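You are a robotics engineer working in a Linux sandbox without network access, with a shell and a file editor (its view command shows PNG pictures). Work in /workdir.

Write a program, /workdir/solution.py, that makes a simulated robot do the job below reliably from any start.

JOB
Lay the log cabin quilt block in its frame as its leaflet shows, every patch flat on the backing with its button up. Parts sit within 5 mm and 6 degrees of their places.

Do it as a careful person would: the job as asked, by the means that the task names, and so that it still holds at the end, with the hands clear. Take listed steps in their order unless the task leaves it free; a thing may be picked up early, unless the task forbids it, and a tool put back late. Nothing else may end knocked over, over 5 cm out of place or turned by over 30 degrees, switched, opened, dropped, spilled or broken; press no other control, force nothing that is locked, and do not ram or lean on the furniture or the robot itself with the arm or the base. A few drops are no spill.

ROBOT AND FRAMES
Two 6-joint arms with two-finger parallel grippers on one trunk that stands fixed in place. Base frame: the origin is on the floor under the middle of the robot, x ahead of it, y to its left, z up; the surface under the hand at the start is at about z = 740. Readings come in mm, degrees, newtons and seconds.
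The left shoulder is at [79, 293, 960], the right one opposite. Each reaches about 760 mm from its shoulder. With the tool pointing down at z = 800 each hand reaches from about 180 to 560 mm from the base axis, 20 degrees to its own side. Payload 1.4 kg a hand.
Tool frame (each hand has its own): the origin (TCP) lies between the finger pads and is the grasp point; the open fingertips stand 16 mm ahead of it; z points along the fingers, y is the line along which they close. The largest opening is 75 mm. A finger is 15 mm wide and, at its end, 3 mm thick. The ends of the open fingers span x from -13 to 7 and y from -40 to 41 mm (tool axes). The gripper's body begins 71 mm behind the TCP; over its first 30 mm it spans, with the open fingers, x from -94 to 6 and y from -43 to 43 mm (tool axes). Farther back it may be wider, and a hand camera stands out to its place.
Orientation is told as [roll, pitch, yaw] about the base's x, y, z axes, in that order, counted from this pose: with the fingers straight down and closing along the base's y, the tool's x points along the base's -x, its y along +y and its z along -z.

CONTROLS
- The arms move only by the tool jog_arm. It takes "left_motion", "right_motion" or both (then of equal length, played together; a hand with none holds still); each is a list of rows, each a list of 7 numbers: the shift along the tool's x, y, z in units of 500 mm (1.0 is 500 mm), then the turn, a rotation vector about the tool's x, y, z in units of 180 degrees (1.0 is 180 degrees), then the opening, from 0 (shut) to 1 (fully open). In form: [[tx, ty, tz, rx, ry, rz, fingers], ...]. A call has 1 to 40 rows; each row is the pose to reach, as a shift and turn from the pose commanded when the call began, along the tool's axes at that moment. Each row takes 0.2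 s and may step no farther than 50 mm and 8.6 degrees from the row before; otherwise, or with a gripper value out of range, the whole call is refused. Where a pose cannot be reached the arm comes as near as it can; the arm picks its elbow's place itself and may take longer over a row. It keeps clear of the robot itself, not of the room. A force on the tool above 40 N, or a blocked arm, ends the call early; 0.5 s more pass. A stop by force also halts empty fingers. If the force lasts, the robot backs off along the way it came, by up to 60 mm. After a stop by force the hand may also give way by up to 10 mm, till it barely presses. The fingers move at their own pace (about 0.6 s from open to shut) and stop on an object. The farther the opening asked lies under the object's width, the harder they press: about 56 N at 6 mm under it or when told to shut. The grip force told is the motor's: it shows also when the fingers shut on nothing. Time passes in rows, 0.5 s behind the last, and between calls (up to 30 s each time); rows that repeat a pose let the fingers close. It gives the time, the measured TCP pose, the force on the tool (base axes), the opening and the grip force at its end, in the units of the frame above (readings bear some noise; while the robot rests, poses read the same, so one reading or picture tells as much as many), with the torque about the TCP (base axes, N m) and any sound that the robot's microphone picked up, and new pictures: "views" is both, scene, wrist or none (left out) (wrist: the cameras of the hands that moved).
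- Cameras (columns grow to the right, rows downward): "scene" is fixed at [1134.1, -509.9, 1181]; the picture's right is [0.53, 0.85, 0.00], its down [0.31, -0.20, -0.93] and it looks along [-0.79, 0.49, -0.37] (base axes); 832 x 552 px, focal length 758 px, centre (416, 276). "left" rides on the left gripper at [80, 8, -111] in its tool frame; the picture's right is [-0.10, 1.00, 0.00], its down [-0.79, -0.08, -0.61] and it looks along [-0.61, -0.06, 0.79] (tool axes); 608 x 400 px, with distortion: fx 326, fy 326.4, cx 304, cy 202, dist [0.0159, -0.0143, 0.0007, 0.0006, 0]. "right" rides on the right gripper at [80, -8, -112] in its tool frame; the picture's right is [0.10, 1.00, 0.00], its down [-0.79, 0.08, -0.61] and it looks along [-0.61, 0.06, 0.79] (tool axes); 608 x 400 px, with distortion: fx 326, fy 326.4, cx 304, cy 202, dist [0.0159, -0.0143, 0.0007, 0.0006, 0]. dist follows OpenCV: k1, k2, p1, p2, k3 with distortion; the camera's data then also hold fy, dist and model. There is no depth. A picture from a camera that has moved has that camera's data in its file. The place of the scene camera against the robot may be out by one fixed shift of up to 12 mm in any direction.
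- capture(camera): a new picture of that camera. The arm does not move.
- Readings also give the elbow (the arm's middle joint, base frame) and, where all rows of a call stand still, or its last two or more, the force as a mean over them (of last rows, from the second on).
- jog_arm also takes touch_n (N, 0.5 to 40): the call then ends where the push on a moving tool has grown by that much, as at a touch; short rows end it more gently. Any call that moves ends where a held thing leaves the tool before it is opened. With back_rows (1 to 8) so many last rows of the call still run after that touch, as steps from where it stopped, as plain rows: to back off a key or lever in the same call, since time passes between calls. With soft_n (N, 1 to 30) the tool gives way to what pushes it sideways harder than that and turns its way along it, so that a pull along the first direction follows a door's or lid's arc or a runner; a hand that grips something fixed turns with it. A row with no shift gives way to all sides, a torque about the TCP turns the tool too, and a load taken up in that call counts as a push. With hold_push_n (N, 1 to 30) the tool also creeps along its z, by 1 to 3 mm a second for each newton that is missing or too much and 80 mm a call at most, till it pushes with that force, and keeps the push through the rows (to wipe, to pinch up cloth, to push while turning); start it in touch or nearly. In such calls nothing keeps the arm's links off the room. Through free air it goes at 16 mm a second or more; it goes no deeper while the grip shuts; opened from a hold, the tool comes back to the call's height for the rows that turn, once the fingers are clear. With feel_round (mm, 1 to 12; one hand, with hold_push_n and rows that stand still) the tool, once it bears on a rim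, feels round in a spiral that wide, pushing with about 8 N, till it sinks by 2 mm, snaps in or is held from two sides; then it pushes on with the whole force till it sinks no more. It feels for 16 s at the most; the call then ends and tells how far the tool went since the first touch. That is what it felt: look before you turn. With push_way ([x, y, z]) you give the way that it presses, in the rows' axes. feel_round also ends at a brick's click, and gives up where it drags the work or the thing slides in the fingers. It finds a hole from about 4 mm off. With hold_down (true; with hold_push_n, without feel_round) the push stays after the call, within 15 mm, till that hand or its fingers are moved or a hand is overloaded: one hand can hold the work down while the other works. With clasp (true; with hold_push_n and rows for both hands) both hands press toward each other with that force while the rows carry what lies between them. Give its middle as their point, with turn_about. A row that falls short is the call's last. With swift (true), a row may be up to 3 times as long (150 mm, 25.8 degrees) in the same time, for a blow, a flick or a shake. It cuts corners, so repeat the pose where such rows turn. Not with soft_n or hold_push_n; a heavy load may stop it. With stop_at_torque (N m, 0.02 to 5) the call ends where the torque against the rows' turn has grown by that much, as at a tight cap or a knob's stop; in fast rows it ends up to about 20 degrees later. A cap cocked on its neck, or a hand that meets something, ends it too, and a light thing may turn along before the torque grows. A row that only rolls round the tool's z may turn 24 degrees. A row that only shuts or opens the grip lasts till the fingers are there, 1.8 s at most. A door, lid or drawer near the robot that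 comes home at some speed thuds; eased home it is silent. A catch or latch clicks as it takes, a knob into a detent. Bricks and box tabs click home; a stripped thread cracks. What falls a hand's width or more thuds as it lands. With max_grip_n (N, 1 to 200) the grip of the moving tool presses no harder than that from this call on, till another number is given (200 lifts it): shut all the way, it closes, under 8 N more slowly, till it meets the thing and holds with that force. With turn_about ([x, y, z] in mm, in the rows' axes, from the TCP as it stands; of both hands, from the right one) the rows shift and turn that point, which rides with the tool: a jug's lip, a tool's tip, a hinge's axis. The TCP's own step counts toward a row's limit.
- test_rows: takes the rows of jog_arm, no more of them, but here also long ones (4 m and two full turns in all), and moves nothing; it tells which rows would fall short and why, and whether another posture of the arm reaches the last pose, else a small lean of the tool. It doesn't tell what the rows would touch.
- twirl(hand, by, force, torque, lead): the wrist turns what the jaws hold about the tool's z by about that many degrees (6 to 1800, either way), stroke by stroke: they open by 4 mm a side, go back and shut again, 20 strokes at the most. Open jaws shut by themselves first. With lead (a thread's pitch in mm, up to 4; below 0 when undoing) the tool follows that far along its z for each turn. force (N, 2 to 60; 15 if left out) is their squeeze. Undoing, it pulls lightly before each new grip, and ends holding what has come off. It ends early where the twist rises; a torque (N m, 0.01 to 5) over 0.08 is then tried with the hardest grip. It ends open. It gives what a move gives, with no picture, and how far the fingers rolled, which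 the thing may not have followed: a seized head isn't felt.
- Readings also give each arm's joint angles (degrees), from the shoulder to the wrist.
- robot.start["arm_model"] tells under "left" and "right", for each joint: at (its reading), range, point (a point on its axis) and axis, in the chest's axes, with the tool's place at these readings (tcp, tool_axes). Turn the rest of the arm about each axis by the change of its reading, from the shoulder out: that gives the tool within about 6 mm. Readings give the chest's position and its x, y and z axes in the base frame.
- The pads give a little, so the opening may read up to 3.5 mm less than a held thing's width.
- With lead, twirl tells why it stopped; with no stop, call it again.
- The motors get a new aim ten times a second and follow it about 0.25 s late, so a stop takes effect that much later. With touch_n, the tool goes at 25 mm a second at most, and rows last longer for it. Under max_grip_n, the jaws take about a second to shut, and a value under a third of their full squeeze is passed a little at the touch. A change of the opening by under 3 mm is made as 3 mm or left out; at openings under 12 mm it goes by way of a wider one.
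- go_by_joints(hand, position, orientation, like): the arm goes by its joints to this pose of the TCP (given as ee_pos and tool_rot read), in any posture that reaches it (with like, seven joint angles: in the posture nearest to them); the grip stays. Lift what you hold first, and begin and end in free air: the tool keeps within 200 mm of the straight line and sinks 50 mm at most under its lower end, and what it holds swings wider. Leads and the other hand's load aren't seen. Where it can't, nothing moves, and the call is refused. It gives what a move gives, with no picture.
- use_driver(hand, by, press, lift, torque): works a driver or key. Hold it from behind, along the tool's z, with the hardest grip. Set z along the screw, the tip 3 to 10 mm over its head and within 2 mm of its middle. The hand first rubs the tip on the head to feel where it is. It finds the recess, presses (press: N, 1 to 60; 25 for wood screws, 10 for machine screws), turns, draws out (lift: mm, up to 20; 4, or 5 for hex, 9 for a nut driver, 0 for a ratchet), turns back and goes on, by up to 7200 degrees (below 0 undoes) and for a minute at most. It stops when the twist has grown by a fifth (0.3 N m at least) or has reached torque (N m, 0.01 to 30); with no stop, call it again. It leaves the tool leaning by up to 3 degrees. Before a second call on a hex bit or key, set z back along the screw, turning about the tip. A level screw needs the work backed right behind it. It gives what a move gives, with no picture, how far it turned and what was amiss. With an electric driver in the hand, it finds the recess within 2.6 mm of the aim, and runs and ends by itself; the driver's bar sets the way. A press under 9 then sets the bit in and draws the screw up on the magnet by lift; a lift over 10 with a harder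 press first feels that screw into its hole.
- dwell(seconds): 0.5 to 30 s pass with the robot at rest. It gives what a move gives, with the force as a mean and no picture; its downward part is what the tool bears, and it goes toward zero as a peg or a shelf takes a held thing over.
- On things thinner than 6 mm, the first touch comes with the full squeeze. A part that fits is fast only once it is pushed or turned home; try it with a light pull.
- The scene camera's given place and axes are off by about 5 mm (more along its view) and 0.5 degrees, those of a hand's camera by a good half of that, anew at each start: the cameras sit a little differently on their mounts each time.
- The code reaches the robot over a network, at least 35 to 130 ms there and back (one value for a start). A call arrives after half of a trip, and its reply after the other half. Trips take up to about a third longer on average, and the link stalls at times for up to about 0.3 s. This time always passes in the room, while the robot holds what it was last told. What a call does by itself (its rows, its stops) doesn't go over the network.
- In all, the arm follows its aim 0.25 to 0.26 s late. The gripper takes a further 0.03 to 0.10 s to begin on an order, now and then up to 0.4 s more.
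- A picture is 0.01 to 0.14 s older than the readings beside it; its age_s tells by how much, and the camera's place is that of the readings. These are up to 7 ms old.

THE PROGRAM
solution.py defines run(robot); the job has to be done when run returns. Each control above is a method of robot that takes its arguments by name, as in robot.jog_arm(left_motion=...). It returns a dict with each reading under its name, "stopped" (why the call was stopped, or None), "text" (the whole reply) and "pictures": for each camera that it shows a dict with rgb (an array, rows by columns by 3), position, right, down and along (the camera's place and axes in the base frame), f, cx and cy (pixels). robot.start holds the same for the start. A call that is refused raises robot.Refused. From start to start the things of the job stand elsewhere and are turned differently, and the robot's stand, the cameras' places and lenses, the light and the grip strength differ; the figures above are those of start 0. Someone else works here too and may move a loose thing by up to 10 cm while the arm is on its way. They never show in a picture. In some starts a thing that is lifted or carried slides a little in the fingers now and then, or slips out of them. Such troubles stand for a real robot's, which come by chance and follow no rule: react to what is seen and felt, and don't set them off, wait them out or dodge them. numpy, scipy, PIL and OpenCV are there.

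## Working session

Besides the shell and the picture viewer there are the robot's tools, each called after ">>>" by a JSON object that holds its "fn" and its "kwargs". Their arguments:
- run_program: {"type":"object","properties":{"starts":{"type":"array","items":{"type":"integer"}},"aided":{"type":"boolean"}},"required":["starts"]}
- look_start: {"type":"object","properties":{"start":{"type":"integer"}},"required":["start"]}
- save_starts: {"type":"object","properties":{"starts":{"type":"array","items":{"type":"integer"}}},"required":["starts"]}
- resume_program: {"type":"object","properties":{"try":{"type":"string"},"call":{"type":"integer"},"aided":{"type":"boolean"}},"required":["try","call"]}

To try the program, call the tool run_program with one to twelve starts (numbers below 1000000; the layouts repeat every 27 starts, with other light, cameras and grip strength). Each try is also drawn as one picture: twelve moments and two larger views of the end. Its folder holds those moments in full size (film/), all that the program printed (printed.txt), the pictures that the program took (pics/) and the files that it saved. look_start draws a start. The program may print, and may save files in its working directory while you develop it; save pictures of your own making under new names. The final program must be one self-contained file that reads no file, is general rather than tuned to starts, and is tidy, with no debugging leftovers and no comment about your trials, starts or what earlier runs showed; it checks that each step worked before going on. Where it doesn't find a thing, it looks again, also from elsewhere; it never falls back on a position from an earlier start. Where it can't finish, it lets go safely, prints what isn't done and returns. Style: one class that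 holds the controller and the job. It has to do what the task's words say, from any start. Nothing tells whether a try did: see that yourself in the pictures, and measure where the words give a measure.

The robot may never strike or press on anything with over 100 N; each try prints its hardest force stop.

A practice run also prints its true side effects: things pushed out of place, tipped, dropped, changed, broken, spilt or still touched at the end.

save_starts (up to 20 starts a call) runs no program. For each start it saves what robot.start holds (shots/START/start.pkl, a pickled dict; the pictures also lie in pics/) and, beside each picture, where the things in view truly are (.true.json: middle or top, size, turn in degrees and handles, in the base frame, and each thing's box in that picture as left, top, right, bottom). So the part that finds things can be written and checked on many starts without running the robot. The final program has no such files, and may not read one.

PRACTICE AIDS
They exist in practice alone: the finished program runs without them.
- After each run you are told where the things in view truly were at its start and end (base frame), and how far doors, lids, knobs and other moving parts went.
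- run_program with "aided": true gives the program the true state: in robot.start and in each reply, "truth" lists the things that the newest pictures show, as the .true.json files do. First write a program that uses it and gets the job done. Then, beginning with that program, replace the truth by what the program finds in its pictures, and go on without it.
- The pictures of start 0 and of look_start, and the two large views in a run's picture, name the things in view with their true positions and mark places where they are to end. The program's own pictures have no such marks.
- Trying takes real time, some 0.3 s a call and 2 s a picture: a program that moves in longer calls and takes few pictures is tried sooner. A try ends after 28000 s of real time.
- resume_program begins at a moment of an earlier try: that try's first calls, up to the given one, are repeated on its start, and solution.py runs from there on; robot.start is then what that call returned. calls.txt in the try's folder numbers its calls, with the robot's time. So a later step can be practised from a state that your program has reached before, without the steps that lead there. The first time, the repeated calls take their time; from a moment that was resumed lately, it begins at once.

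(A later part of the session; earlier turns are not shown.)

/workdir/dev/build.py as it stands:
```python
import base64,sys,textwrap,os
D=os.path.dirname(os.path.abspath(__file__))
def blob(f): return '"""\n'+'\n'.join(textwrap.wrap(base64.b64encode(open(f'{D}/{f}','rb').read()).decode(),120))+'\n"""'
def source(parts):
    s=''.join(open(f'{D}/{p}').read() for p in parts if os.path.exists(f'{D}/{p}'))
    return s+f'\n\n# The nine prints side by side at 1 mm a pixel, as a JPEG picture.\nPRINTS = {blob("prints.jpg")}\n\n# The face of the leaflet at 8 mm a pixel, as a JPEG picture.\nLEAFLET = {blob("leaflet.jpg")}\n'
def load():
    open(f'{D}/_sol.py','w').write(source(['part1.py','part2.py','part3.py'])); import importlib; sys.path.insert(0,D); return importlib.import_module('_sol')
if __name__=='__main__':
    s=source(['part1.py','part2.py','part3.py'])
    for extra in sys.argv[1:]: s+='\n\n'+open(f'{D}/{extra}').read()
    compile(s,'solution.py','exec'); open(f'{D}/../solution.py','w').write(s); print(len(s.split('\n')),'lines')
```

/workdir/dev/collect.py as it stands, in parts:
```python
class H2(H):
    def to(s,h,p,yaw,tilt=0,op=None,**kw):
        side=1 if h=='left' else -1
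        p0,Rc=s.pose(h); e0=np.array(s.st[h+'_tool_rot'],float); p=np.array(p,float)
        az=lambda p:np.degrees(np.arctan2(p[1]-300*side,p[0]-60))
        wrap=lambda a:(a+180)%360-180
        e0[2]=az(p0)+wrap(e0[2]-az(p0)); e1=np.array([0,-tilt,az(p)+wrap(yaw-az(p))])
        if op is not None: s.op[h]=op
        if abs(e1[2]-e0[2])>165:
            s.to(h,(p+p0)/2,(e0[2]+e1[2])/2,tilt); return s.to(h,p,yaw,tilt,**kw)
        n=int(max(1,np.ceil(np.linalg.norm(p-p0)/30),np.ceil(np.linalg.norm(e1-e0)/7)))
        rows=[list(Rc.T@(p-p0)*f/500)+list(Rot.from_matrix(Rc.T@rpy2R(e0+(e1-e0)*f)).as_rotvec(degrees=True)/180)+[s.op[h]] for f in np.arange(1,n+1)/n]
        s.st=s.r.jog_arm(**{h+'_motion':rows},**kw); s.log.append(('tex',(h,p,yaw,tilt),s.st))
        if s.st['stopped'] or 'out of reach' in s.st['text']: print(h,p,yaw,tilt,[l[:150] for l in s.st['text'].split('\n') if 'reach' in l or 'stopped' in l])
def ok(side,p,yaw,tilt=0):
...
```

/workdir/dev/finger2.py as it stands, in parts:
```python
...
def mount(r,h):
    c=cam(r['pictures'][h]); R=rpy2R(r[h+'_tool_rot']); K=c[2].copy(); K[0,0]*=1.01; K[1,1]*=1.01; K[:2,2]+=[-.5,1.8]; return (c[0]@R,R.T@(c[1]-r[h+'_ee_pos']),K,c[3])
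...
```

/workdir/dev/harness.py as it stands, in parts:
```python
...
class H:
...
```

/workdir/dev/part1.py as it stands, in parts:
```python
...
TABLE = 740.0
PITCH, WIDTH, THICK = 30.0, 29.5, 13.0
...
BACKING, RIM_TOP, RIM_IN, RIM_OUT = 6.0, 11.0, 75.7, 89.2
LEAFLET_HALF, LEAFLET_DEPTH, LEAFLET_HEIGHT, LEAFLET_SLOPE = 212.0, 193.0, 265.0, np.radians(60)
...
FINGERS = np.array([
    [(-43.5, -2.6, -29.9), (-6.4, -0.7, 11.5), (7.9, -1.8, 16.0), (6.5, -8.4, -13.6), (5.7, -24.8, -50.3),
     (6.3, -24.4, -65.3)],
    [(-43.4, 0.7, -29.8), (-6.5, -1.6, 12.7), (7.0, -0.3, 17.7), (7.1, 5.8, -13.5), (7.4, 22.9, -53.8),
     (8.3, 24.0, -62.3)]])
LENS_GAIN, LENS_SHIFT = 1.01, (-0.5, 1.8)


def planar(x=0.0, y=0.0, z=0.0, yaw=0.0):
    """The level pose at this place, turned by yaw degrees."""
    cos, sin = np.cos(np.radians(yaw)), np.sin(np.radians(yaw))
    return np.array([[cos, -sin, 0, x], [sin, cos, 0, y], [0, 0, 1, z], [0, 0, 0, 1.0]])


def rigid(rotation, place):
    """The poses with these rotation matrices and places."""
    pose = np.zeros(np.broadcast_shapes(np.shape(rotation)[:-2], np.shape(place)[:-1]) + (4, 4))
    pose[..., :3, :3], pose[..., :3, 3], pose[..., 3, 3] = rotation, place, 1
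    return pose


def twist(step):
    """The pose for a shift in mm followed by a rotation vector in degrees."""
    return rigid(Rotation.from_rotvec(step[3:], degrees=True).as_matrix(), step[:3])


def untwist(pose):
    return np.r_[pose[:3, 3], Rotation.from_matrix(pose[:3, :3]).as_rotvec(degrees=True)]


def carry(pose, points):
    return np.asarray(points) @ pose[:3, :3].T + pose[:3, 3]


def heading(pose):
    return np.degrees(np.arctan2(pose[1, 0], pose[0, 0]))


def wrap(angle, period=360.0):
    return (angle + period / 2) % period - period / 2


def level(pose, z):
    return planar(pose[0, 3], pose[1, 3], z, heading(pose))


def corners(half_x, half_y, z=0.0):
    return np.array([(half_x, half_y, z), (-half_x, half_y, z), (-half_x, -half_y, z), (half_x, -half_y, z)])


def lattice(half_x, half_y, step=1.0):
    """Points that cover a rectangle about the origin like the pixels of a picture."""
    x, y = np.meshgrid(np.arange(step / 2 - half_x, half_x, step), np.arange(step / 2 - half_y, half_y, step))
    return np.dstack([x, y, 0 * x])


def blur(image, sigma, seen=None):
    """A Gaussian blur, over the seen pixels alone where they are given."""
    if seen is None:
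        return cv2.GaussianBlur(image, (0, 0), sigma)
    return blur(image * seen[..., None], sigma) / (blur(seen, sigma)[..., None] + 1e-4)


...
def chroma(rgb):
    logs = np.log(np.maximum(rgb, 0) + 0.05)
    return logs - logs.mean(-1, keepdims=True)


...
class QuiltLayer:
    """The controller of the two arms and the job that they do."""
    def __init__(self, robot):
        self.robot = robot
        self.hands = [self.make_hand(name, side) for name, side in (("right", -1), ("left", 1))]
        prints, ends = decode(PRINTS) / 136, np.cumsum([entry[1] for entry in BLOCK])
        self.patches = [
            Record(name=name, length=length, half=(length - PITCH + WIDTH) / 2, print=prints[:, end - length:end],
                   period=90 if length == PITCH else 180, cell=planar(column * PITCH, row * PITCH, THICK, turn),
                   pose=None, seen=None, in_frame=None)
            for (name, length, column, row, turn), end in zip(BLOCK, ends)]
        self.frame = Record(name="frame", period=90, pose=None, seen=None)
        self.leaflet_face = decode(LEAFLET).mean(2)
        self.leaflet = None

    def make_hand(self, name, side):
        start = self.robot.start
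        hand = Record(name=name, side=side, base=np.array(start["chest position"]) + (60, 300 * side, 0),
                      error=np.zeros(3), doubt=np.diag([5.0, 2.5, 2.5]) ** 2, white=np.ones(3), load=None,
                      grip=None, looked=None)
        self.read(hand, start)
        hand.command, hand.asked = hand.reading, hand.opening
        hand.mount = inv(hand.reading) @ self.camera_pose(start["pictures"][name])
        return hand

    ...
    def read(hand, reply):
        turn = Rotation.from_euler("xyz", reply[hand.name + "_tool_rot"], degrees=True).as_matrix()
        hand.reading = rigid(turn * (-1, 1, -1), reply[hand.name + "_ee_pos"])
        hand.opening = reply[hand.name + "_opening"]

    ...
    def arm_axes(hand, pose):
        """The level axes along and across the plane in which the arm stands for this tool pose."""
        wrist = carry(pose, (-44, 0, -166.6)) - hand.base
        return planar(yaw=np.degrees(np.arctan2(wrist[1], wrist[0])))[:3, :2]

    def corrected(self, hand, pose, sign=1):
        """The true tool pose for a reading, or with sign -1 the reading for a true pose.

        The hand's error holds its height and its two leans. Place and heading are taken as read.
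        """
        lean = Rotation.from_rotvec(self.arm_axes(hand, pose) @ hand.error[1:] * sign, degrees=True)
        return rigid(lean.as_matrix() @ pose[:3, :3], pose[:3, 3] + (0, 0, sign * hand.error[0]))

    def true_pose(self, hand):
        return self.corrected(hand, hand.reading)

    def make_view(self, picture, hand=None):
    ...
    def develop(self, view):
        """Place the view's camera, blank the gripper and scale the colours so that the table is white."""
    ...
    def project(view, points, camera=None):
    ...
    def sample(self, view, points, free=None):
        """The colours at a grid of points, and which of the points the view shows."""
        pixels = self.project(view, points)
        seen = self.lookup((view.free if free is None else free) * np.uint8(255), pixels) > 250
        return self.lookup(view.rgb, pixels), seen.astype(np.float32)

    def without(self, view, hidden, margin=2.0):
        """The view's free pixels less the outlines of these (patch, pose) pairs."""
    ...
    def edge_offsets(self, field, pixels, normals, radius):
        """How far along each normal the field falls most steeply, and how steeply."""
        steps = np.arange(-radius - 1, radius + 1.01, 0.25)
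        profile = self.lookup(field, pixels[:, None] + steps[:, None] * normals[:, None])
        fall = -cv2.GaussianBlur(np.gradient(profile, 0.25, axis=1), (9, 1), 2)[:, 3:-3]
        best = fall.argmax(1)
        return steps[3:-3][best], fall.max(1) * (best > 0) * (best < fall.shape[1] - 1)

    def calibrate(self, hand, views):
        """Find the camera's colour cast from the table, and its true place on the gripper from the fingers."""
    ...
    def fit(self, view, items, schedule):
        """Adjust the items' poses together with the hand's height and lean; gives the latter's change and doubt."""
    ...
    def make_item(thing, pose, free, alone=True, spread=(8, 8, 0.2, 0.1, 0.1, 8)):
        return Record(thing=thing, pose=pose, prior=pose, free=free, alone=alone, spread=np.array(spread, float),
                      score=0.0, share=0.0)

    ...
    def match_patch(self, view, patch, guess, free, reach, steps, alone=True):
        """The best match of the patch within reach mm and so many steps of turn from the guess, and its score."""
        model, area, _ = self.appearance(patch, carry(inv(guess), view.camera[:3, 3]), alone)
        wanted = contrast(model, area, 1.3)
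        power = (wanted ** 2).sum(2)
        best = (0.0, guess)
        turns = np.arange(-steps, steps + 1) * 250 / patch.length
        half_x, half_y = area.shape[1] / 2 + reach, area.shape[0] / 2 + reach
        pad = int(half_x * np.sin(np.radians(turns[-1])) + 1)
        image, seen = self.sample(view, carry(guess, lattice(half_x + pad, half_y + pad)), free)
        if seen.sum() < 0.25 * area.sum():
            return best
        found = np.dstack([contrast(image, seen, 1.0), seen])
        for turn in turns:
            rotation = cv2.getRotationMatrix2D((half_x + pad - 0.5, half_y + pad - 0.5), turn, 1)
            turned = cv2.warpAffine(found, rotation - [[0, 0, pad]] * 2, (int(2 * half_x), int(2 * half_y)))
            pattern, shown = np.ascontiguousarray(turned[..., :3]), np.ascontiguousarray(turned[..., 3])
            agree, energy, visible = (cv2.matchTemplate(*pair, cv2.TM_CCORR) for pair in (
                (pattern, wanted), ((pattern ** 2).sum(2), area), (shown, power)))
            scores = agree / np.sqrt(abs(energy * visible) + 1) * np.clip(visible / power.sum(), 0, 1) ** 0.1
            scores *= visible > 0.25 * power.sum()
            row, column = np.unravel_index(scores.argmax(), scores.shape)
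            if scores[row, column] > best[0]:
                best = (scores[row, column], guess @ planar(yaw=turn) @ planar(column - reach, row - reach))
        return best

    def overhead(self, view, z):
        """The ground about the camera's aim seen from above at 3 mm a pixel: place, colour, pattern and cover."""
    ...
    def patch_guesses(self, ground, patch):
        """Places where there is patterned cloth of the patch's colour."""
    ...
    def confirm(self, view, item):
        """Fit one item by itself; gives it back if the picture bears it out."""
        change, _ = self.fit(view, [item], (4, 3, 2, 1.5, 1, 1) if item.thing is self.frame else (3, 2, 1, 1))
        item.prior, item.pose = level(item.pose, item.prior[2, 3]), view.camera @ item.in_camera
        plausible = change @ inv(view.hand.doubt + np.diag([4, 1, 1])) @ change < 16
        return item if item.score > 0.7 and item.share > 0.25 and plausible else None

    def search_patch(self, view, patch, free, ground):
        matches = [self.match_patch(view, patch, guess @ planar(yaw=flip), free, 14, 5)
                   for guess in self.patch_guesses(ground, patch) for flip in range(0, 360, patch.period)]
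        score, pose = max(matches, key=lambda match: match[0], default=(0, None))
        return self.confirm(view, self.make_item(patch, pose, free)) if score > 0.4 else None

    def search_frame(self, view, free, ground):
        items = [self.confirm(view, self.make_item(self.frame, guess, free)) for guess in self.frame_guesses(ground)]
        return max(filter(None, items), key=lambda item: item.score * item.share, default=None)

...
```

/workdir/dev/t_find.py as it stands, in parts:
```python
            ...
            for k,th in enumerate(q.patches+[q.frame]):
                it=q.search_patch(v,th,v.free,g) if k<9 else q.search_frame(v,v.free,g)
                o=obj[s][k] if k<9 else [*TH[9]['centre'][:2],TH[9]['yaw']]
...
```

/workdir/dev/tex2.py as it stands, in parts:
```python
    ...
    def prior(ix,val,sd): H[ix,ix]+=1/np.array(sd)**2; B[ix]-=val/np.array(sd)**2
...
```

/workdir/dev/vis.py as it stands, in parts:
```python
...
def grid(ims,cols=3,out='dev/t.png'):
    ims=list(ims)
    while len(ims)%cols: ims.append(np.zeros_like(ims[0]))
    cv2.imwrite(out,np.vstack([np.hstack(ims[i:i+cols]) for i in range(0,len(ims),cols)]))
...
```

```bash
cd /workdir; python - <<'E'
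s=open('dev/part1.py').read()
def rep(a,b):
    global s
    assert s.count(a)==1,a
    s=s.replace(a,b)
a=s.index('    [(-43.5, -2.6'); b=s.index('LENS_GAIN, LENS_SHIFT =')
s=s[:a]+'''    [(-42.7, -2.1, -29.8), (-4.7, 0.0, 11.1), (8.5, -1.4, 16.3), (6.3, -8.3, -11.9), (6.2, -24.2, -49.3),
     (6.3, -24.3, -59.9)],
    [(-43.6, 0.7, -28.3), (-6.6, -1.6, 14.6), (7.3, -0.4, 18.8), (7.4, 5.6, -12.7), (8.5, 21.6, -52.9),
     (9.0, 19.9, -59.2)]])
'''+s[b:]
rep('''LENS_GAIN, LENS_SHIFT = 1.01, (-0.5, 1.8)
''','''LENS_GAIN, LENS_SHIFT = 1.01, (-0.5, 1.8)
# Balls that enclose the hand: middle in tool axes, and radius.
HAND_BALLS = np.array([(0, 0, 0, 22), (-15, 18, -35, 28), (-15, -18, -35, 28), (-25, 42, -88, 30), (-25, -42, -88, 30),
                       (-68, 38, -88, 30), (-68, -38, -88, 30), (-44, 0, -135, 42), (-44, 0, -190, 50),
                       (-44, 0, -240, 45), (35, 0, -125, 22), (88, 0, -120, 24)], float)
UPPER_ARM, FOREARM, WRIST_LINK, WRIST = 264.0, 252.2, 73.8, (-44.0, 0.0, -166.6)
FULL_OPENING, BUTTON_OPENING = 75.0, 32.0
HOVER = 48.0
MAP_CORNER, MAP_CELL, MAP_SHAPE = np.array([100.0, -600.0]), 4.0, (300, 200)
''')
rep('carry(pose, (-44, 0, -166.6))','carry(pose, WRIST)')
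rep('''def corners(half_x''','''def raised(pose, height):
    return planar(z=height) @ pose


def tool_poses(places, yaws, tilts):
    """Tool poses whose fingers point down, lean away from their camera by tilt and are turned by yaw."""
    yaws, tilts = np.broadcast_arrays(yaws, tilts)
    angles = np.column_stack([0 * yaws.ravel(), -tilts.ravel(), yaws.ravel()])
    turns = Rotation.from_euler("xyz", angles, degrees=True).as_matrix().reshape(yaws.shape + (3, 3))
    return rigid(turns * (-1, 1, -1), places)


def gap(pose, other):
    """How far two poses are apart, in mm and in degrees."""
    step = untwist(inv(pose) @ other)
    return norm(step[:3]), norm(step[3:])


def corners(half_x''')
rep('''        self.leaflet = None
''','''        self.leaflet = None
        self.bare = np.zeros(MAP_SHAPE, np.uint8)
''')
rep('''grip=None, looked=None)''','''grip=None, looked=None, parked=False)''')
rep('''            scores *= visible > 0.25 * power.sum()
''','''            scores = scores * (visible > 0.2 * power.sum()) - detour
''')
rep('''        for turn in turns:
            rotation''','''        detour = 0.04 * (lattice(reach + 0.5, reach + 0.5) ** 2).sum(2) / reach ** 2
        for turn in turns:
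            rotation''')
a=s.index('    def search_patch('); b=s.index('    def search_frame(')
s=s[:a]+'''    def search_patch(self, view, patch, free, guesses, reach=14):
        """The patch, if it lies near one of the guesses with its button in view; its print may face either way."""
        def best_match(poses, reach, steps):
            return max((self.match_patch(view, patch, pose @ planar(yaw=flip), free, reach, steps)
                        for pose in poses for flip in range(0, 360, patch.period)),
                       key=lambda match: match[0], default=(0, None))

        score, pose = best_match(guesses, reach, 5)
        if score < 0.35:
            return None
        pose = best_match([pose], max(14, patch.length // 3), 1)[1]
        if self.sample(view, carry(pose, lattice(8, 8, 4)), free)[1].mean() < 0.7:
            return None
        item = self.confirm(view, self.make_item(patch, pose, free))
        return item if item and item.share > 0.55 else None

'''+s[b:]
open('dev/part1.py','w').write(s)
s=open('dev/t_find.py').read()
rep('q.search_patch(v,th,v.free,g)','q.search_patch(v,th,v.free,q.patch_guesses(g,th))')
open('dev/t_find.py','w').write(s)
E
cat > dev/part2.py <<'E'

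    # ---- Keeping the map

    @staticmethod
    def uncertainty(view, sighting):
        """How far in mm a thing may seem to have moved since the sighting, a (hand, reading) pair."""
        if sighting is None or sighting[0] is not view.hand:
            return 30.0
        distance, angle = gap(sighting[1], view.reading)
        return min(30.0, 3 + 0.08 * distance + 0.15 * angle)

    def in_view(self, view, patch, pose, free):
        near = norm(pose[:3, 3] - view.camera[:3, 3]) < 330
        return near and self.sample(view, carry(pose, lattice(patch.half, WIDTH / 2, 5)), free)[1].mean() > 0.3

    def track_load(self, view):
        """Measure how the carried patch sits in the fingers."""
        hand = view.hand
        tool = view.camera @ inv(hand.mount)
        guess = tool @ hand.grip
        for _ in range(2):
            item = self.make_item(hand.load, guess, view.free, spread=(2, 2, 2, 4, 4, 4))
            self.fit(view, [item], (3, 2, 1.5, 1, 1))
            if item.score > 0.7 and gap(tool @ hand.grip, item.pose)[0] < 8:
                hand.grip = hand.mount @ item.in_camera
                return True
            guess = self.match_patch(view, hand.load, guess, view.free, 4, 5)[1]
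        return False

    def track_frame(self, view, free, wanted):
        frame, item = self.frame, None
        free = free & self.without(view, [(patch, patch.pose) for patch in self.patches
                                          if patch.pose is not None and patch is not view.hand.load], 3.0)
        if frame.pose is not None and self.uncertainty(view, frame.seen) < 12:
            item = self.confirm(view, self.make_item(frame, frame.pose, free))
        if wanted and not item:
            item = self.search_frame(view, view.free if view.hand.load is None else free, self.overhead(view, TABLE + 10))
        if item and frame.pose is not None:
            turn = planar(yaw=90 * round((heading(frame.pose) - heading(item.pose)) / 90))
            item.pose, item.prior = item.pose @ turn, item.prior @ turn
        return item

    def track_patch(self, view, patch, guess, free, reach, alone):
        score, pose = self.match_patch(view, patch, guess, free, int(reach), 2, alone)
        return self.confirm(view, self.make_item(patch, pose, free, alone)) if score > 0.3 else None

    def observe(self, view, wanted=()):
        """Bring the map up to date from a view, searching all of it for the wanted things; gives the things seen."""
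        hand, frame = view.hand, self.frame
        drift = (self.uncertainty(view, hand.looked) - 2) / 28
        hand.doubt = hand.doubt + np.diag(np.array([3.5, 0.8, 0.8]) ** 2) * drift
        self.develop(view)
        seen, free, items, ground = [], view.free, [], None
        if hand.load:
            seen += [hand.load] * self.track_load(view)
            free = self.without(view, [(hand.load, view.camera @ inv(hand.mount) @ hand.grip)])
        rim = self.track_frame(view, free, any(thing is frame for thing in wanted))
        for patch in self.patches:
            item, reach = None, self.uncertainty(view, patch.seen)
            if patch is hand.load:
                continue
            if patch.in_frame is not None:
                if rim and self.in_view(view, patch, rim.pose @ patch.in_frame, free):
                    item = self.track_patch(view, patch, rim.pose @ patch.in_frame, free, 6, False)
            elif patch.pose is not None and self.in_view(view, patch, patch.pose, free):
                item = self.track_patch(view, patch, patch.pose, free, reach, True) if reach < 9 else None
                item = item or self.search_patch(view, patch, free, [patch.pose], max(int(reach), 12))
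            if not item and any(thing is patch for thing in wanted):
                ground = ground or self.overhead(view, TABLE + THICK / 2)
                guesses = [raised(guess, self.floor_under(guess) - TABLE) for guess in self.patch_guesses(ground, patch)]
                item = self.search_patch(view, patch, free, guesses)
            items += [item] if item else []
        items += [rim] if rim else []
        if items:
            change, hand.doubt = self.fit(view, items, (1.5, 1, 1))
            hand.error = hand.error + change
            self.develop(view)
        hand.looked = (hand, view.reading)
        for item in reversed(items):
            self.record(item.thing, level(item.pose, item.prior[2, 3]), hand.looked)
        return seen + [item.thing for item in items]

    def floor_under(self, pose):
        """The height of what a patch at this place lies on."""
        inside = self.frame.pose is not None and abs((inv(self.frame.pose) @ pose)[:2, 3]).max() < RIM_IN
        return TABLE + BACKING * inside

    def record(self, thing, pose, sighting):
        """Note a thing's pose. Patches in the frame go with it; a print seen turned round is turned in the record."""
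        if thing is self.frame:
            for patch in self.patches:
                if patch.in_frame is not None:
                    patch.pose = pose @ patch.in_frame
        else:
            if thing.pose is not None:
                turn = thing.period * round((heading(thing.pose) - heading(pose)) / thing.period)
                pose, thing.print = pose @ planar(yaw=turn), np.ascontiguousarray(np.rot90(thing.print, turn // 90))
            thing.in_frame = inv(self.frame.pose) @ pose if self.floor_under(pose) > TABLE else None
        thing.pose, thing.seen = pose, sighting

    def map_table(self, view):
        """Add the bare table that this view shows to the map."""
        rows, columns = np.indices(MAP_SHAPE)
        points = np.dstack([MAP_CORNER + np.dstack([columns, rows]) * MAP_CELL, np.full(MAP_SHAPE, TABLE)])
        image, seen = self.sample(view, points)
        plain = (norm(chroma(image), axis=2) < 0.09) & (image[..., 1] > 0.35) & (seen > 0)
        plain &= norm(points - view.camera[:3, 3], axis=2) < 520
        self.bare |= cv2.morphologyEx(np.uint8(plain), cv2.MORPH_OPEN, np.ones((3, 3), np.uint8))

    def footprint(self, thing, pose=None, margin=0.0):
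        half_x, half_y = (RIM_OUT, RIM_OUT) if thing is self.frame else (thing.half, WIDTH / 2)
        return carry(thing.pose if pose is None else pose, corners(half_x + margin, half_y + margin))[:, :2]

    @staticmethod
    def paint(image, outline, value):
        cells = np.int32(np.round((outline - MAP_CORNER) / MAP_CELL))
        return cv2.fillConvexPoly(image, cv2.convexHull(cells), value)

    @staticmethod
    def overlap(outline, other):
        hulls = [cv2.convexHull(np.float32(points)) for points in (outline, other)]
        return cv2.intersectConvexConvex(*hulls)[0] > 0

    def open_table(self):
        """The map of where things may be put or drawn, were the patches and the frame not there."""
        table = cv2.erode(cv2.morphologyEx(self.bare, cv2.MORPH_CLOSE, np.ones((5, 5), np.uint8)), np.ones((9, 9), np.uint8))
        if self.leaflet is not None:
            base = carry(self.leaflet @ planar(y=LEAFLET_DEPTH / 2), corners(LEAFLET_HALF + 25, LEAFLET_DEPTH / 2 + 25))
            self.paint(table, base[:, :2], 0)
        return table

    # ---- Moving

    def slack(self, hand, poses):
        """How far, roughly in mm, each tool pose is from a joint's end and from touching the leaflet or the trunk."""
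        side, down = poses[..., :3, 0], poses[..., :3, 2]
        wrist = poses[..., :3, :3] @ WRIST + poses[..., :3, 3] - hand.base
        radius = norm(wrist[..., :2], axis=-1)
        out, up = wrist * (1, 1, 0) / radius[..., None], np.array([0, 0, 1.0])
        pitch = np.arctan2((down * out).sum(-1), down[..., 2]) % (2 * np.pi)
        far, high = radius - 20 - WRIST_LINK * np.sin(pitch), wrist[..., 2] - WRIST_LINK * np.cos(pitch)
        span = np.hypot(far, high)
        bend = np.arccos(np.clip((span ** 2 - UPPER_ARM ** 2 - FOREARM ** 2) / (2 * UPPER_ARM * FOREARM), -1, 1))
        lift = np.arctan2(far, high) - np.arctan2(FOREARM * np.sin(bend), UPPER_ARM + FOREARM * np.cos(bend))
        unrolled = np.cos(pitch)[..., None] * out - np.sin(pitch)[..., None] * up
        roll = np.arctan2((np.cross(unrolled, side) * down).sum(-1), (unrolled * side).sum(-1))
        joints = np.min([513 - span, radius - 90, 3 * (158 - np.degrees(bend)), 2 * (117 - abs(np.degrees(roll))),
                         4 * (87.5 - abs(np.degrees(pitch - lift - bend) - 13.8))], 0)

        balls = np.einsum("...ij,nj->...ni", poses[..., :3, :3], HAND_BALLS[:, :3]) + poses[..., None, :3, 3]
        trunk = np.maximum(balls[..., 0] - 125, abs(balls[..., 2] - 890) - 30) - HAND_BALLS[:, 3]
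        if self.leaflet is None:
            return np.minimum(joints, trunk.min(-1))
        elbow = hand.base + (20 + UPPER_ARM * np.sin(lift))[..., None] * out + UPPER_ARM * np.cos(lift)[..., None] * up
        forearm = balls[..., 9:10, :] + (elbow[..., None, :] - balls[..., 9:10, :]) * [[0.25], [0.5], [0.75], [1]]
        balls, radii = np.concatenate([balls, forearm], -2), np.r_[HAND_BALLS[:, 3], 42, 42, 42, 50]
        if hand.load:
            ends = carry(hand.grip, [(sign * (hand.load.half - 12), 0, -6) for sign in (-1, 1)])
            ends = np.einsum("...ij,nj->...ni", poses[..., :3, :3], ends) + poses[..., None, :3, 3]
            balls, radii = np.concatenate([balls, ends], -2), np.r_[radii, 18, 18]
        x, y, z = np.moveaxis(carry(inv(self.leaflet), balls), -1, 0)
        section = np.max([z * np.cos(LEAFLET_SLOPE) - y * np.sin(LEAFLET_SLOPE), y - LEAFLET_DEPTH, z - LEAFLET_HEIGHT], 0)
        leaflet = np.hypot(np.maximum(section, 0), np.maximum(abs(x) - LEAFLET_HALF, 0)) - radii - 15
        return np.min([joints, trunk.min(-1), leaflet.min(-1)], 0)

    @staticmethod
    def line(hand, start, end, stride=28.0):
        """Tool poses from start (left out) to end, a row apart, turning the way that the wrist can."""
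        angles = []
        for pose in (start, end):
            euler = Rotation.from_matrix(pose[:3, :3] * (-1, 1, -1)).as_euler("xyz", degrees=True)
            bearing = np.degrees(np.arctan2(pose[1, 3] - hand.base[1], pose[0, 3] - hand.base[0]))
            angles.append(np.r_[euler[:2], bearing + wrap(euler[2] - bearing)])
        shift, turn = end[:3, 3] - start[:3, 3], angles[1] - angles[0]
        count = int(max(norm(shift) / stride, norm(turn) / min(6.0, stride / 2))) + 1
        shares = np.arange(1, count + 1)[:, None] / count
        turns = Rotation.from_euler("xyz", angles[0] + shares * turn, degrees=True).as_matrix()
        return rigid(turns * (-1, 1, -1), start[:3, 3] + shares * shift)

    def jog(self, hand, poses, opening=None, **options):
        """Command these poses, one a row; raises if the arm is stopped or falls short."""
        hand.asked = hand.asked if opening is None else opening
        poses, reply = list(poses), None
        while poses:
            rows = []
            for pose in poses[:40]:
                step = untwist(inv(hand.command) @ pose)
                if rows and norm(step[3:]) > 120:
                    break
                rows.append([*map(float, step[:3] / 500), *map(float, step[3:] / 180), min(hand.asked / FULL_OPENING, 1.0)])
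            reply = self.robot.jog_arm(**{hand.name + "_motion": rows}, **options)
            hand.command, poses = poses[len(rows) - 1], poses[len(rows):]
            self.read(hand, reply)
            if reply["stopped"] or "out of reach" in reply["text"] or gap(hand.command, hand.reading)[0] > 35:
                hand.command = hand.reading
                raise RuntimeError(f"the {hand.name} arm fell short ({reply['stopped'] or 'out of reach'})")
        return reply

    def set_fingers(self, hand, opening):
        self.jog(hand, [hand.command] * 4, opening)

    def snapshot(self, hand):
        return self.make_view(self.jog(hand, [hand.command], views="wrist")["pictures"][hand.name], hand)

    def look(self, hand, *wanted):
        """Take a picture and update the map; tells whether all the wanted things were seen."""
        seen = self.observe(self.snapshot(hand), [thing for thing in wanted if thing is not hand.load])
        return all(any(thing is other for other in seen) for thing in wanted)

    def travel(self, hand, goal, opening=None):
        """Take the hand to a pose in free air, up first and round the leaflet where need be."""
        for other in self.hands:
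            if other is not hand and not other.parked:
                self.park(other)
        self.route(hand, self.corrected(hand, goal, -1), opening)

    def route(self, hand, goal, opening=None):
        start = hand.command
        clear = TABLE + THICK + 12 + HOVER - hand.error[0]
        first, last = (raised(pose, max(0, clear - pose[2, 3])) for pose in (start, goal))
        bearings = np.radians(np.array([-15, 15, 40, 65]) * -hand.side)
        tiers = [(clear + 10, 0)] if hand.load else [(clear + 10, 0), (930, 5), (1080, 35)]
        stops = [tool_poses((hand.base[0] + radius * np.cos(bearing), hand.base[1] + radius * np.sin(bearing), z),
                            np.degrees(bearing), tilt)
                 for z, tilt in tiers for radius in (280, 380) for bearing in bearings]
        above = raised(first, max(0, last[2, 3] - first[2, 3]))
        least = min(12, self.slack(hand, np.array([first, last])).min() - 3)
        for detours in ([[], [above]] + [[stop] for stop in stops], [[a, b] for a in stops for b in stops]):
            routes = []
            for detour in detours:
                points = [first, *detour, last]
                legs = [self.line(hand, a, b) for a, b in zip(points, points[1:])]
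                if self.slack(hand, np.concatenate(legs)).min() >= least:
                    routes.append(legs)
            if routes:
                break
        else:
            raise RuntimeError(f"there is no free way for the {hand.name} hand")
        legs = [self.line(hand, start, first, 16), *min(routes, key=lambda legs: sum(len(leg) + 2 for leg in legs)),
                self.line(hand, last, goal, 16)]
        hand.parked = False
        self.jog(hand, [pose for leg in legs for pose in (*leg, leg[-1])], opening)

    def park(self, hand):
        """Put the hand high up at its own side, out of the other one's way."""
        self.route(hand, tool_poses(hand.base + (300, 40 * hand.side, 130), 8.0 * hand.side, 35.0))
        hand.parked = True

    def shift(self, hand, goal, stride=8.0):
        """Move the command by as much as the hand is off the goal, which keeps up what the soft joints need."""
        goal, offset = self.corrected(hand, goal, -1), hand.command[:3, 3] - hand.reading[:3, 3]
        turn = goal[:3, :3] @ hand.reading[:3, :3].T @ hand.command[:3, :3]
        end = rigid(turn, goal[:3, 3] + offset * min(1, 9 / (norm(offset) + 1e-9)))
        self.jog(hand, self.line(hand, hand.command, end, stride))

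    def settle(self, hand, goal, tolerance=1.0, tries=4):
        """Bring the hand to a nearby pose as exactly as the joints' friction lets it."""
        for _ in range(tries):
            distance, angle = gap(self.true_pose(hand), goal)
            if distance < tolerance and angle < 0.6 * tolerance:
                break
            self.shift(hand, goal)

    def strain(self, hand, poses, margin):
        """A cost for tool poses that grows as they near their limits, and is endless within the margin."""
        slack = self.slack(hand, poses)
        return np.where(slack > margin, np.exp(-np.maximum(slack, 0) / 25), np.inf)

    def view_from(self, hand, point, height, turn=0.0):
        """A tool pose whose camera has this point of the table in its clear field, from that height."""
        bearing = np.degrees(np.arctan2(point[1] - hand.base[1], point[0] - hand.base[0]))
        yaws, tilts = (grid.ravel() for grid in np.meshgrid(np.arange(-120, 121, 10), np.arange(-25, 41, 5)))
        poses = tool_poses(np.zeros(3), bearing + yaws, tilts)
        rays = poses[:, :3, :3] @ (-0.4, 0, 0.92)
        poses[:, :3, 3] = (*point[:2], TABLE) + rays * height / rays[:, 2:] - poses[:, :3, :3] @ hand.mount[:3, 3]
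        costs = self.strain(hand, poses, 12) + ((tilts + 15) / 30) ** 2 + ((yaws - turn) / 70) ** 2
        costs[poses[:, 2, 3] < TABLE + THICK + 12 + HOVER] = np.inf
        return poses[costs.argmin()] if np.isfinite(costs.min()) else None
E
(time python dev/t_find.py 2>&1 | cut -c1-200 | tail -40)
```

```text
15 2.9 [1.1 1.8 2.1]  miss:purple(0.8,237)
17 2.5 [1.1 1.4 2. ]  miss:white(1.0,247)
19 2.9 [1.4 2.  2.4]  miss:pink(0.7,350) miss:green(0.8,188)
20 2.6 [1.3 1.9 2.5]  BAD:pink [ 5.1 -3.7 -1.5] 0.87 0.62
22 2.4 [1.3 2.4 2.5]  miss:blue(1.0,196) BAD:green [-2.4  2.7  0.4] 0.93 0.80
17 right mount [-0.   3.1  6.1] [2.3 3.8 3.4] [108.6 100.   77. ]
24 2.2 [ 2.5 -1.7 -1.4]  miss:green(0.8,332)
26 2.6 [ 0.6 -2.3 -1.9]  BAD:red [ 2.4 -0.8 -3.2] 0.80 0.57
29 3.0 [ 3.9 -2.1 -2.3]  miss:white(1.0,180)
31 2.8 [ 5.9 -2.2 -2.3]  miss:cream(0.6,286)
32 2.7 [ 1.4 -2.7 -1.7]  miss:pink(0.9,227)
36 2.5 [ 3.6 -2.2 -2.1]  BAD:frame [1.  3.  0.1] 0.83 1.00
23 right mount [-2.9 -2.6  6.5] [-0.4 -2.6  2.8] [106.9 100.   84.1]
23 left mount [-1.2  0.4  0.4] [ 1.1  1.1 -3.5] [103.3 100.   85.4]
53 3.3 [4.7 1.9 1.1]  BAD:green [ 5.3 -0.8 -0. ] 0.91 0.71
56 3.5 [5.7 0.8 0.9]  BAD:white [-1.7 -2.6  0.7] 0.71 0.65
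62 2.2 [4.  2.4 1.5]  BAD:yellow [-3.4  0.4 -1.2] 0.78 1.00
64 2.7 [2.8 1.7 1.5]  miss:green(0.7,222)
68 2.9 [4.4 1.  1.2]  miss:pink(0.6,230)
20 right mount [-3.   0.7  6.5] [-0.3  0.5  3.9] [106.2 100.   80.8]
81 3.2 [ 5.2 -1.1 -3.1]  BAD:frame [-2.5 -2.2  0.3] 0.97 1.00
20 left mount [-6.1 -2.8  6. ] [-3.8 -2.3  2.5] [112.  100.   77.4]
86 3.1 [2.3 1.6 1.1]  miss:white(0.9,250)
88 2.7 [3.7 0.9 0.6]  miss:white(1.0,279) miss:green(0.8,211)
89 3.0 [2.7 1.5 1.1]  miss:blue(0.8,250)
91 2.6 [3.1 0.9 0.7]  miss:white(0.9,260) miss:blue(0.8,212)
[[13 13 23 16 23 22 11 17 24  3]
 [ 0  0 10  0  3  3  1  4  2  0]
 [ 1  1  1  0  0  1  0  2  0  4]
 [ 0  0  0  0  0  0  0  0  0  0]]
0 [78.  84.4] [ 0.5 -0.2  0.1  0.1 -0.   0.1] [0.7 0.3 0.9 0.3 0.3 0.5]
1 [72.5 85.9] [ 0.2 -0.3 -0.   0.2  0.2 -0.6] [0.4 0.7 0.8 0.4 0.3 0.9]
2 [78.6 96.6] [-0.2 -0.3 -0.   0.   0.  -0. ] [0.5 0.8 0.2 0.1 0.1 0.1]
3 [92.2 97.8] [-0.4 -0.2  0.1 -0.1 -0.   0. ] [0.9 0.5 0.1 0.1 0.1 0.1]
4 [95.2 98.4] [ 0.1 -0.  -0.2  0.   0.  -0. ] [0.3 0.2 0.3 0.2 0.1 0.1]
5 [88.4 94.4] [ 0.1 -0.2 -0.1 -0.   0.   0. ] [0.3 0.3 0.4 0.2 0.2 0.1]
6 [83.8 91.4] [ 0.   0.  -0.2 -0.1  0.1  0. ] [0.  0.1 0.2 0.3 0.1 0.1]
7 [95.1 98.8] [ 0.  -0.  -0.1  0.1  0.  -0. ] [0.1 0.  0.3 0.2 0.1 0.1]
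8 [88.7 97.9] [ 0.1 -0.1 -0.1  0.  -0.  -0. ] [0.3 0.3 0.3 0.1 0.1 0. ]
9 [90.6 97.8] [ 0.7  0.7 -0.7  0.7  0.1 -0.1] [0.1 0.7 1.5 0.8 0.2 0.2]
real	4m17.660s
user	4m24.824s
sys	0m0.657s
```

```bash
cd /workdir; python - <<'E'
s=open('dev/part1.py').read()
def rep(a,b):
    global s
    assert s.count(a)==1,a
    s=s.replace(a,b)
a=s.index('        def best_match(poses'); b=s.index('    def search_frame(')
s=s[:a]+'''        def best_match(poses, reach, steps):
            return max((self.match_patch(view, patch, pose @ planar(yaw=flip), free, reach, steps)
                        for pose in poses for flip in range(0, 360, patch.period)),
                       key=lambda match: match[0], default=(0, None))

        score, pose = best_match(guesses, reach, 5)
        if score < 0.35:
            return None
        item = self.make_item(patch, pose, free)
        self.confirm(view, item)
        # A repeating print also fits a period off; with turn and scale known, outline and button decide.
        item.pose = best_match([item.pose], max(14, patch.length // 2), 0)[1]
        item.prior = level(item.pose, item.prior[2, 3])
        button_shows = self.sample(view, carry(item.pose, lattice(8, 8, 4)), free)[1].mean() > 0.7
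        return item if button_shows and self.confirm(view, item) and item.share > 0.55 else None

'''+s[b:]
rep('''            row, column = np.unravel_index(scores.argmax(), scores.shape)
            if scores[row, column] > best[0]:
                best = (scores[row, column], guess @ planar(yaw=turn) @ planar(column - reach, row - reach))
''','''            scores = cv2.resize(scores, None, fx=3, fy=3, interpolation=cv2.INTER_CUBIC)
            y, x = (np.array(np.unravel_index(scores.argmax(), scores.shape)) - 1) / 3 - reach
            if scores.max() > best[0]:
                best = (scores.max(), guess @ planar(yaw=turn) @ planar(x, y))
''')
rep("detour = 0.04 *","detour = 0.03 *")
open('dev/part1.py','w').write(s)
E
cat > dev/t_mount.py <<'E'
import sys; sys.path.insert(0,'dev')
import build; S=build.load()
from vis import *
from types import SimpleNamespace as NS
np.set_printoptions(precision=1,suppress=True,linewidth=200)
V,off,M=pickle.load(open('dev/finger2.pkl','rb')); R={'left':[],'right':[]}
for s in range(40):
    d=pickle.load(open(f'shots/{s}/start.pkl','rb')); q=S.QuiltLayer(NS(start=d))
    for h in q.hands:
        m0=h.mount; q.calibrate(h,[q.make_view(d['pictures'][h.name],h)]); 
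        R[h.name].append(np.r_[S.untwist(np.linalg.inv(m0)@h.mount),h.mount[:3,3]-m0[:3,3]-off[(s,h.name)][:3]])
for h in R: print(h,np.mean(R[h],0),np.std(R[h],0))
for run,s in(('007',0),('008',0),('009',20),('009',23)):
    L=pickle.load(open(f'runs/{run}_start{s}/log.pkl','rb')); seen={}
    for t,c,r in L:
        for i,n in enumerate(('right','left')):
            if n in r.get('pictures',{}) and seen.get((n,round(r[n+'_opening']/5)),0)<2:
                k=(n,round(r[n+'_opening']/5)); seen[k]=seen.get(k,0)+1
                q=S.QuiltLayer(NS(start=L[0][2])); h=q.hands[i]; q.read(h,r); m0=h.mount; q.calibrate(h,[q.make_view(r['pictures'][n],h)]); print(s,n,r[n+'_opening'],S.untwist(np.linalg.inv(m0)@h.mount))
E
(python dev/t_mount.py > dev/mount.txt 2>&1) & (time python dev/t_find.py 2>&1 | cut -c1-200 | grep -v mount | tail -32); wait; cat dev/mount.txt
```

```text
19 3.0 [1.4 2.  2.4]  miss:pink(0.7,350) miss:green(0.8,188)
20 3.2 [1.4 1.9 2.5]  BAD:pink [ 5.1 -3.7 -1.5] 0.87 0.62
22 3.0 [0.1 2.7 2.6]  miss:blue(1.0,196)
24 2.7 [ 2.8 -2.4 -1.7]  BAD:green [-3.4  2.4 -0.4] 0.91 0.79
25 3.3 [ 2.6 -2.8 -1.8]  miss:yellow(0.9,249)
29 3.6 [ 3.8 -2.1 -2.3]  miss:white(1.0,180)
31 3.3 [ 5.9 -2.2 -2.3]  miss:cream(0.6,286)
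32 3.3 [ 1.4 -2.7 -1.7]  miss:pink(0.9,227)
36 3.1 [ 3.6 -2.2 -2.1]  BAD:frame [1. 3. 0.] 0.83 1.00
56 4.0 [5.7 0.8 0.9]  BAD:white [-1.7 -2.6  0.7] 0.71 0.65
62 2.4 [4.  2.3 1.5]  BAD:yellow [-3.4  0.4 -1.1] 0.78 1.00
64 2.9 [2.8 1.7 1.5]  miss:green(0.7,222)
68 2.7 [4.4 1.  1.2]  miss:pink(0.6,230)
81 3.2 [ 5.2 -1.1 -3.1]  BAD:frame [-2.5 -2.2  0.3] 0.97 1.00
86 3.1 [2.3 1.6 1.1]  miss:white(0.9,250)
88 2.9 [3.7 0.9 0.6]  miss:white(1.0,279) miss:green(0.8,211)
89 2.7 [2.7 1.5 1.1]  miss:blue(0.8,250)
91 2.3 [3.1 0.9 0.7]  miss:white(0.9,260) miss:blue(0.8,212)
[[14 12 23 16 23 22 11 19 25  3]
 [ 0  1 10  0  3  3  1  3  1  0]
 [ 0  2  1  0  0  1  0  1  0  4]
 [ 0  0  0  0  0  0  0  0  0  0]]
0 [61.3 83.6] [ 0.5 -0.2 -0.1 -0.  -0.  -0.1] [0.8 0.4 0.8 0.3 0.3 0.8]
1 [72.6 86.3] [ 0.3 -0.3 -0.1  0.2  0.  -0.6] [0.4 0.6 0.8 0.2 0.1 1. ]
2 [78.6 96.6] [-0.2 -0.4 -0.1 -0.   0.  -0. ] [0.5 0.9 0.2 0.2 0.1 0.1]
3 [92.6 97.8] [-0.3 -0.2  0.1 -0.  -0.  -0. ] [0.7 0.4 0.1 0.1 0.1 0.1]
4 [95.2 98.4] [ 0.1 -0.  -0.3  0.   0.  -0. ] [0.3 0.2 0.3 0.2 0.1 0.1]
5 [88.4 94.4] [ 0.1 -0.2 -0.1 -0.   0.   0. ] [0.3 0.3 0.4 0.2 0.2 0.1]
6 [84.  91.4] [ 0.   0.  -0.1 -0.   0.   0. ] [0.  0.1 0.2 0.2 0.1 0.1]
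7 [95.1 98.7] [-0.  -0.  -0.2  0.1 -0.  -0. ] [0.1 0.1 0.3 0.1 0.1 0. ]
8 [89.1 97.5] [ 0.1 -0.1 -0.   0.  -0.  -0. ] [0.3 0.3 0.3 0.1 0.1 0. ]
9 [89.5 97.8] [ 0.7  0.7 -0.7  0.6  0.1 -0.1] [0.2 0.7 1.5 0.7 0.2 0.2]
left [-0.4  1.9 -0.  -0.  -0.3 -0.3 -0.2 -0.3  0.1] [1.7 1.6 3.4 0.1 0.1 0.1 0.3 0.6 0.3]
right [-0.1 -1.   0.6 -0.   0.3 -0.1 -0.8 -0.3 -0.2] [1.6 1.9 2.8 0.1 0.1 0.1 0.3 0.4 0.4]
0 right 74.9 [ 1.  -1.4 -0.7  0.   0.3 -0.2]
0 left 74.9 [-1.1  1.1  1.8  0.  -0.4 -0.2]
0 right 38.0 [ 1.7 -1.8  3.1  0.2  0.1 -0.1]
0 right 38.0 [ 1.5 -1.8  3.   0.2  0.2 -0.1]
0 right 0.0 [ 1.2 -2.5  1.6 -0.   0.3  0.1]
0 right 0.0 [ 1.  -2.7  2.2 -0.   0.4  0.1]
0 right 26.1 [ 1.4 -1.8  1.4 -0.2  0.2 -0.1]
0 right 26.1 [ 0.7 -2.   2.8 -0.1  0.5 -0. ]
0 right 74.9 [ 1.  -1.4 -0.7  0.   0.3 -0.2]
0 left 74.9 [-1.1  1.1  1.8  0.  -0.4 -0.2]
0 right 38.0 [ 0.9 -1.9  1.5 -0.1  0.4 -0.1]
0 right 38.0 [ 0.7 -1.9  1.6 -0.1  0.5 -0. ]
0 right 13.2 [ 1.1 -2.   5.  -0.1  0.4  0.2]
0 right 13.2 [ 0.8 -2.   4.7 -0.1  0.6  0.2]
0 right 37.3 [ 1.  -2.   2.   0.   0.4  0. ]
0 right 37.3 [ 1.  -1.4  1.3  0.1  0.4  0.1]
0 right 26.1 [ 0.9 -2.2  4.  -0.1  0.5  0. ]
0 right 0.0 [ 0.9 -2.5  2.8  0.   0.4  0.2]
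0 right 0.0 [ 0.8 -2.3  2.4  0.1  0.5  0.2]
0 right 25.7 [ 0.9 -2.1  3.8 -0.1  0.5  0. ]
0 left 38.0 [-1.8  0.8  4.3  0.  -0.1 -0.1]
0 left 38.0 [-1.6  1.   4.1  0.1 -0.2 -0.1]
20 right 75.0 [ 0.7 -1.   3.8 -0.1  0.3 -0.3]
20 left 75.0 [-1.9  1.4  4.4 -0.2 -0.3 -0. ]
20 right 30.1 [ 0.4 -1.6  7.  -0.3  0.5 -0.1]
20 right 30.1 [ 0.4 -1.3  6.6 -0.2  0.5  0. ]
20 left 30.1 [-2.1  1.3  8.8  0.1 -0.1  0. ]
20 left 30.1 [-2.3  1.3  8.8  0.  -0.1 -0.1]
23 right 75.0 [-2.4 -1.1  2.9  0.   0.1 -0.2]
23 left 75.0 [ 0.6  1.  -3.8  0.1 -0.2 -0.2]
23 right 30.2 [-2.9 -1.8  6.6 -0.1  0.5  0. ]
23 right 30.2 [-2.7 -1.9  7.3 -0.   0.4 -0. ]
23 left 29.6 [-0.1  0.4  0.2 -0.   0.1 -0.1]
23 left 29.6 [ 0.6  0.7  1.1  0.2 -0.2 -0.2]
real	4m40.735s
user	4m47.481s
sys	0m0.910s
```

```bash
cd /workdir; cat > dev/finger3.py <<'E'
import sys,glob; sys.path.insert(0,'dev')
import build; S=build.load()
from vis import *
from types import SimpleNamespace as NS
np.set_printoptions(precision=1,suppress=True,linewidth=200)
data=[]; Q={}
def add(s,r,n):
    q=Q[s]; h=q.hands[n=='left']; q.read(h,r); v=q.make_view(r['pictures'][n],h); v.rgb=v.free=None
    v.field=-np.log(S.blur(v.raw.max(2).astype('f4'),.8)+10); v.raw=None; data.append(((s,n),v))
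for s in range(40):
    d=pickle.load(open(f'shots/{s}/start.pkl','rb')); Q[s]=S.QuiltLayer(NS(start=d))
    for n in('left','right'): add(s,d,n)
for run,s in(('007',0),('008',0),('009',20),('009',23),('009',17)):
    seen={}
    for t,c,r in pickle.load(open(f'runs/{run}_start{s}/log.pkl','rb'))[1:24 if s==17 else None]:
        for n in('right','left'):
            k=(n,round(r[n+'_opening']/5))
            if n in r.get('pictures',{}) and seen.get(k,0)<3: seen[k]=seen.get(k,0)+1; add(s,r,n)
keys=sorted(set(k for k,v in data)); m0={k:Q[k[0]].hands[k[1]=='left'].mount.copy() for k in keys}; ch={}
for k in keys:
    d=pickle.load(open(f'shots/{k[0]}/start.pkl','rb')); q=Q[k[0]]; h=q.hands[k[1]=='left']; q.read(h,d); q.calibrate(h,[q.make_view(d['pictures'][k[1]],h)]); ch[k]=S.untwist(np.linalg.inv(m0[k])@h.mount)
V=S.FINGERS.copy(); V0=V.copy(); sh=np.linspace(.12,.88,8)[:,None]; q=Q[0]; lens=np.zeros((2,3)); mean=np.zeros((2,6))
def px(v,V,m,l):
    o=V+np.array([-.5,.5])[:,None,None]*(0,v.opening,0); w=NS(**vars(v)); w.focal=v.focal+l[0]; w.centre=v.centre+l[1:]
    return q.project(w,(o[:,:-1,None]*(1-sh)+o[:,1:,None]*sh).reshape(-1,3),m),q.project(w,o,m)
for it,rad in enumerate((6,4,3,3,3,3,3,3)):
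    N=36+6*len(keys); H=np.zeros((N,N)); B=np.zeros(N); R={}
    for k,v in data:
        m=m0[k]@S.twist(ch[k]); l=lens[0]; p,o=px(v,V,m,l); a=np.diff(o,axis=1)*np.array([-1,1])[:,None,None]; n=np.repeat(a[...,::-1]*(1,-1)/np.linalg.norm(a,axis=2,keepdims=True),8,1).reshape(-1,2)
        miss,fall=q.edge_offsets(v.field,p,n,rad); ok=fall>.08
        if v.opening<20: ok&=np.repeat(np.tile(np.arange(5)>1,2),8)
        J=np.column_stack([((px(v,V+e.reshape(V.shape),m,l)[0]-p)*n).sum(1) for e in np.eye(36)*.01]+[((px(v,V,m@S.twist(e),l)[0]-p)*n).sum(1) for e in np.eye(6)*.01])/.01
        w=ok/np.hypot(1,miss/.5)*(.3 if v.opening>70 else .6); i=36+6*keys.index(k); ix=np.r_[:36,i:i+6]; H[np.ix_(ix,ix)]+=J.T*w@J; B[ix]+=J.T*w@miss
        R.setdefault(round(v.opening/10),[]).append(np.where(ok,miss,np.nan).reshape(10,8))
    for j,k in enumerate(keys):
        ix=np.arange(36+6*j,42+6*j); sd=np.array([1.8,1.8,3,.25,.25,.25]); H[ix,ix]+=sd**-2; B[ix]-=ch[k]/sd**2
    ix=np.arange(36); H[ix,ix]+=.1; B[ix]-=.1*(V-V0).ravel()
    x=np.linalg.solve(H,B); V=V+x[:36].reshape(V.shape)
    for j,k in enumerate(keys): ch[k]=ch[k]+x[36+6*j:42+6*j]
print(V)
for o in sorted(R): print(o*10,len(R[o]),np.nanmedian(R[o],axis=(0,2)),np.nanmedian(np.abs(R[o])))
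for n in('left','right'): O=np.array([ch[k] for k in keys if k[1]==n]); print(n,O.mean(0),O.std(0),[ch[(s,n)][:3] for s in(0,17,20,23)])
pickle.dump((V,ch),open('dev/finger3.pkl','wb'))
E
python dev/finger3.py 2>&1 | grep -v -i warn
```

```text
  for o in sorted(R): print(o*10,len(R[o]),np.nanmedian(R[o],axis=(0,2)),np.nanmedian(np.abs(R[o])))
[[[-43.6  -2.5 -29. ]
  [ -5.6  -0.   12. ]
  [  8.7  -1.3  18.3]
  [  6.6  -8.1 -11. ]
  [  6.5 -23.6 -47.4]
  [  9.9 -23.1 -58.9]]

 [[-44.4   0.9 -27.8]
  [ -6.6  -1.1  15.1]
  [  7.4   0.1  20.1]
  [  6.3   6.6 -10.7]
  [  7.7  22.1 -51.4]
  [  9.1  21.5 -59.4]]]
0 6 [ nan  nan -1.2 -1.8  0.   nan  nan -1.5 -1.8 -0.5] 1.375
10 3 [nan nan 1.  0.8 2.2 nan nan 0.2 0.2 2. ] 0.75
30 21 [0.  0.  0.2 0.  0.5 0.2 0.  0.2 0.  0.8] 0.25
40 11 [ 0.2  0.5  0.   0.  -0.2  0.2  0.2  0.   0.   0. ] 0.25
70 20 [ 0.   0.   0.   0.   0.   0.   0.   0.   0.  -0.8] 0.25
80 60 [ 0.   0.   0.   0.   0.   0.   0.   0.   0.  -0.5] 0.25
left [-0.4  1.3 -0.3 -0.1 -0.1 -0.1] [1.7 1.5 3.5 0.1 0.1 0.1] [array([-1.4,  0.7,  2. ]), array([-0.2,  1.6,  1.4]), array([-2.2,  1.3,  5.8]), array([ 0.6,  0.9, -2.5])]
right [ 0.6 -1.1  0.3  0.   0.1  0.1] [1.5 1.8 2.9 0.1 0.1 0.1] [array([ 1.5, -1.5,  1. ]), array([ 3.5, -3. ,  3.2]), array([ 1. , -1.2,  5.2]), array([-2.4, -1.1,  4.5])]
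```

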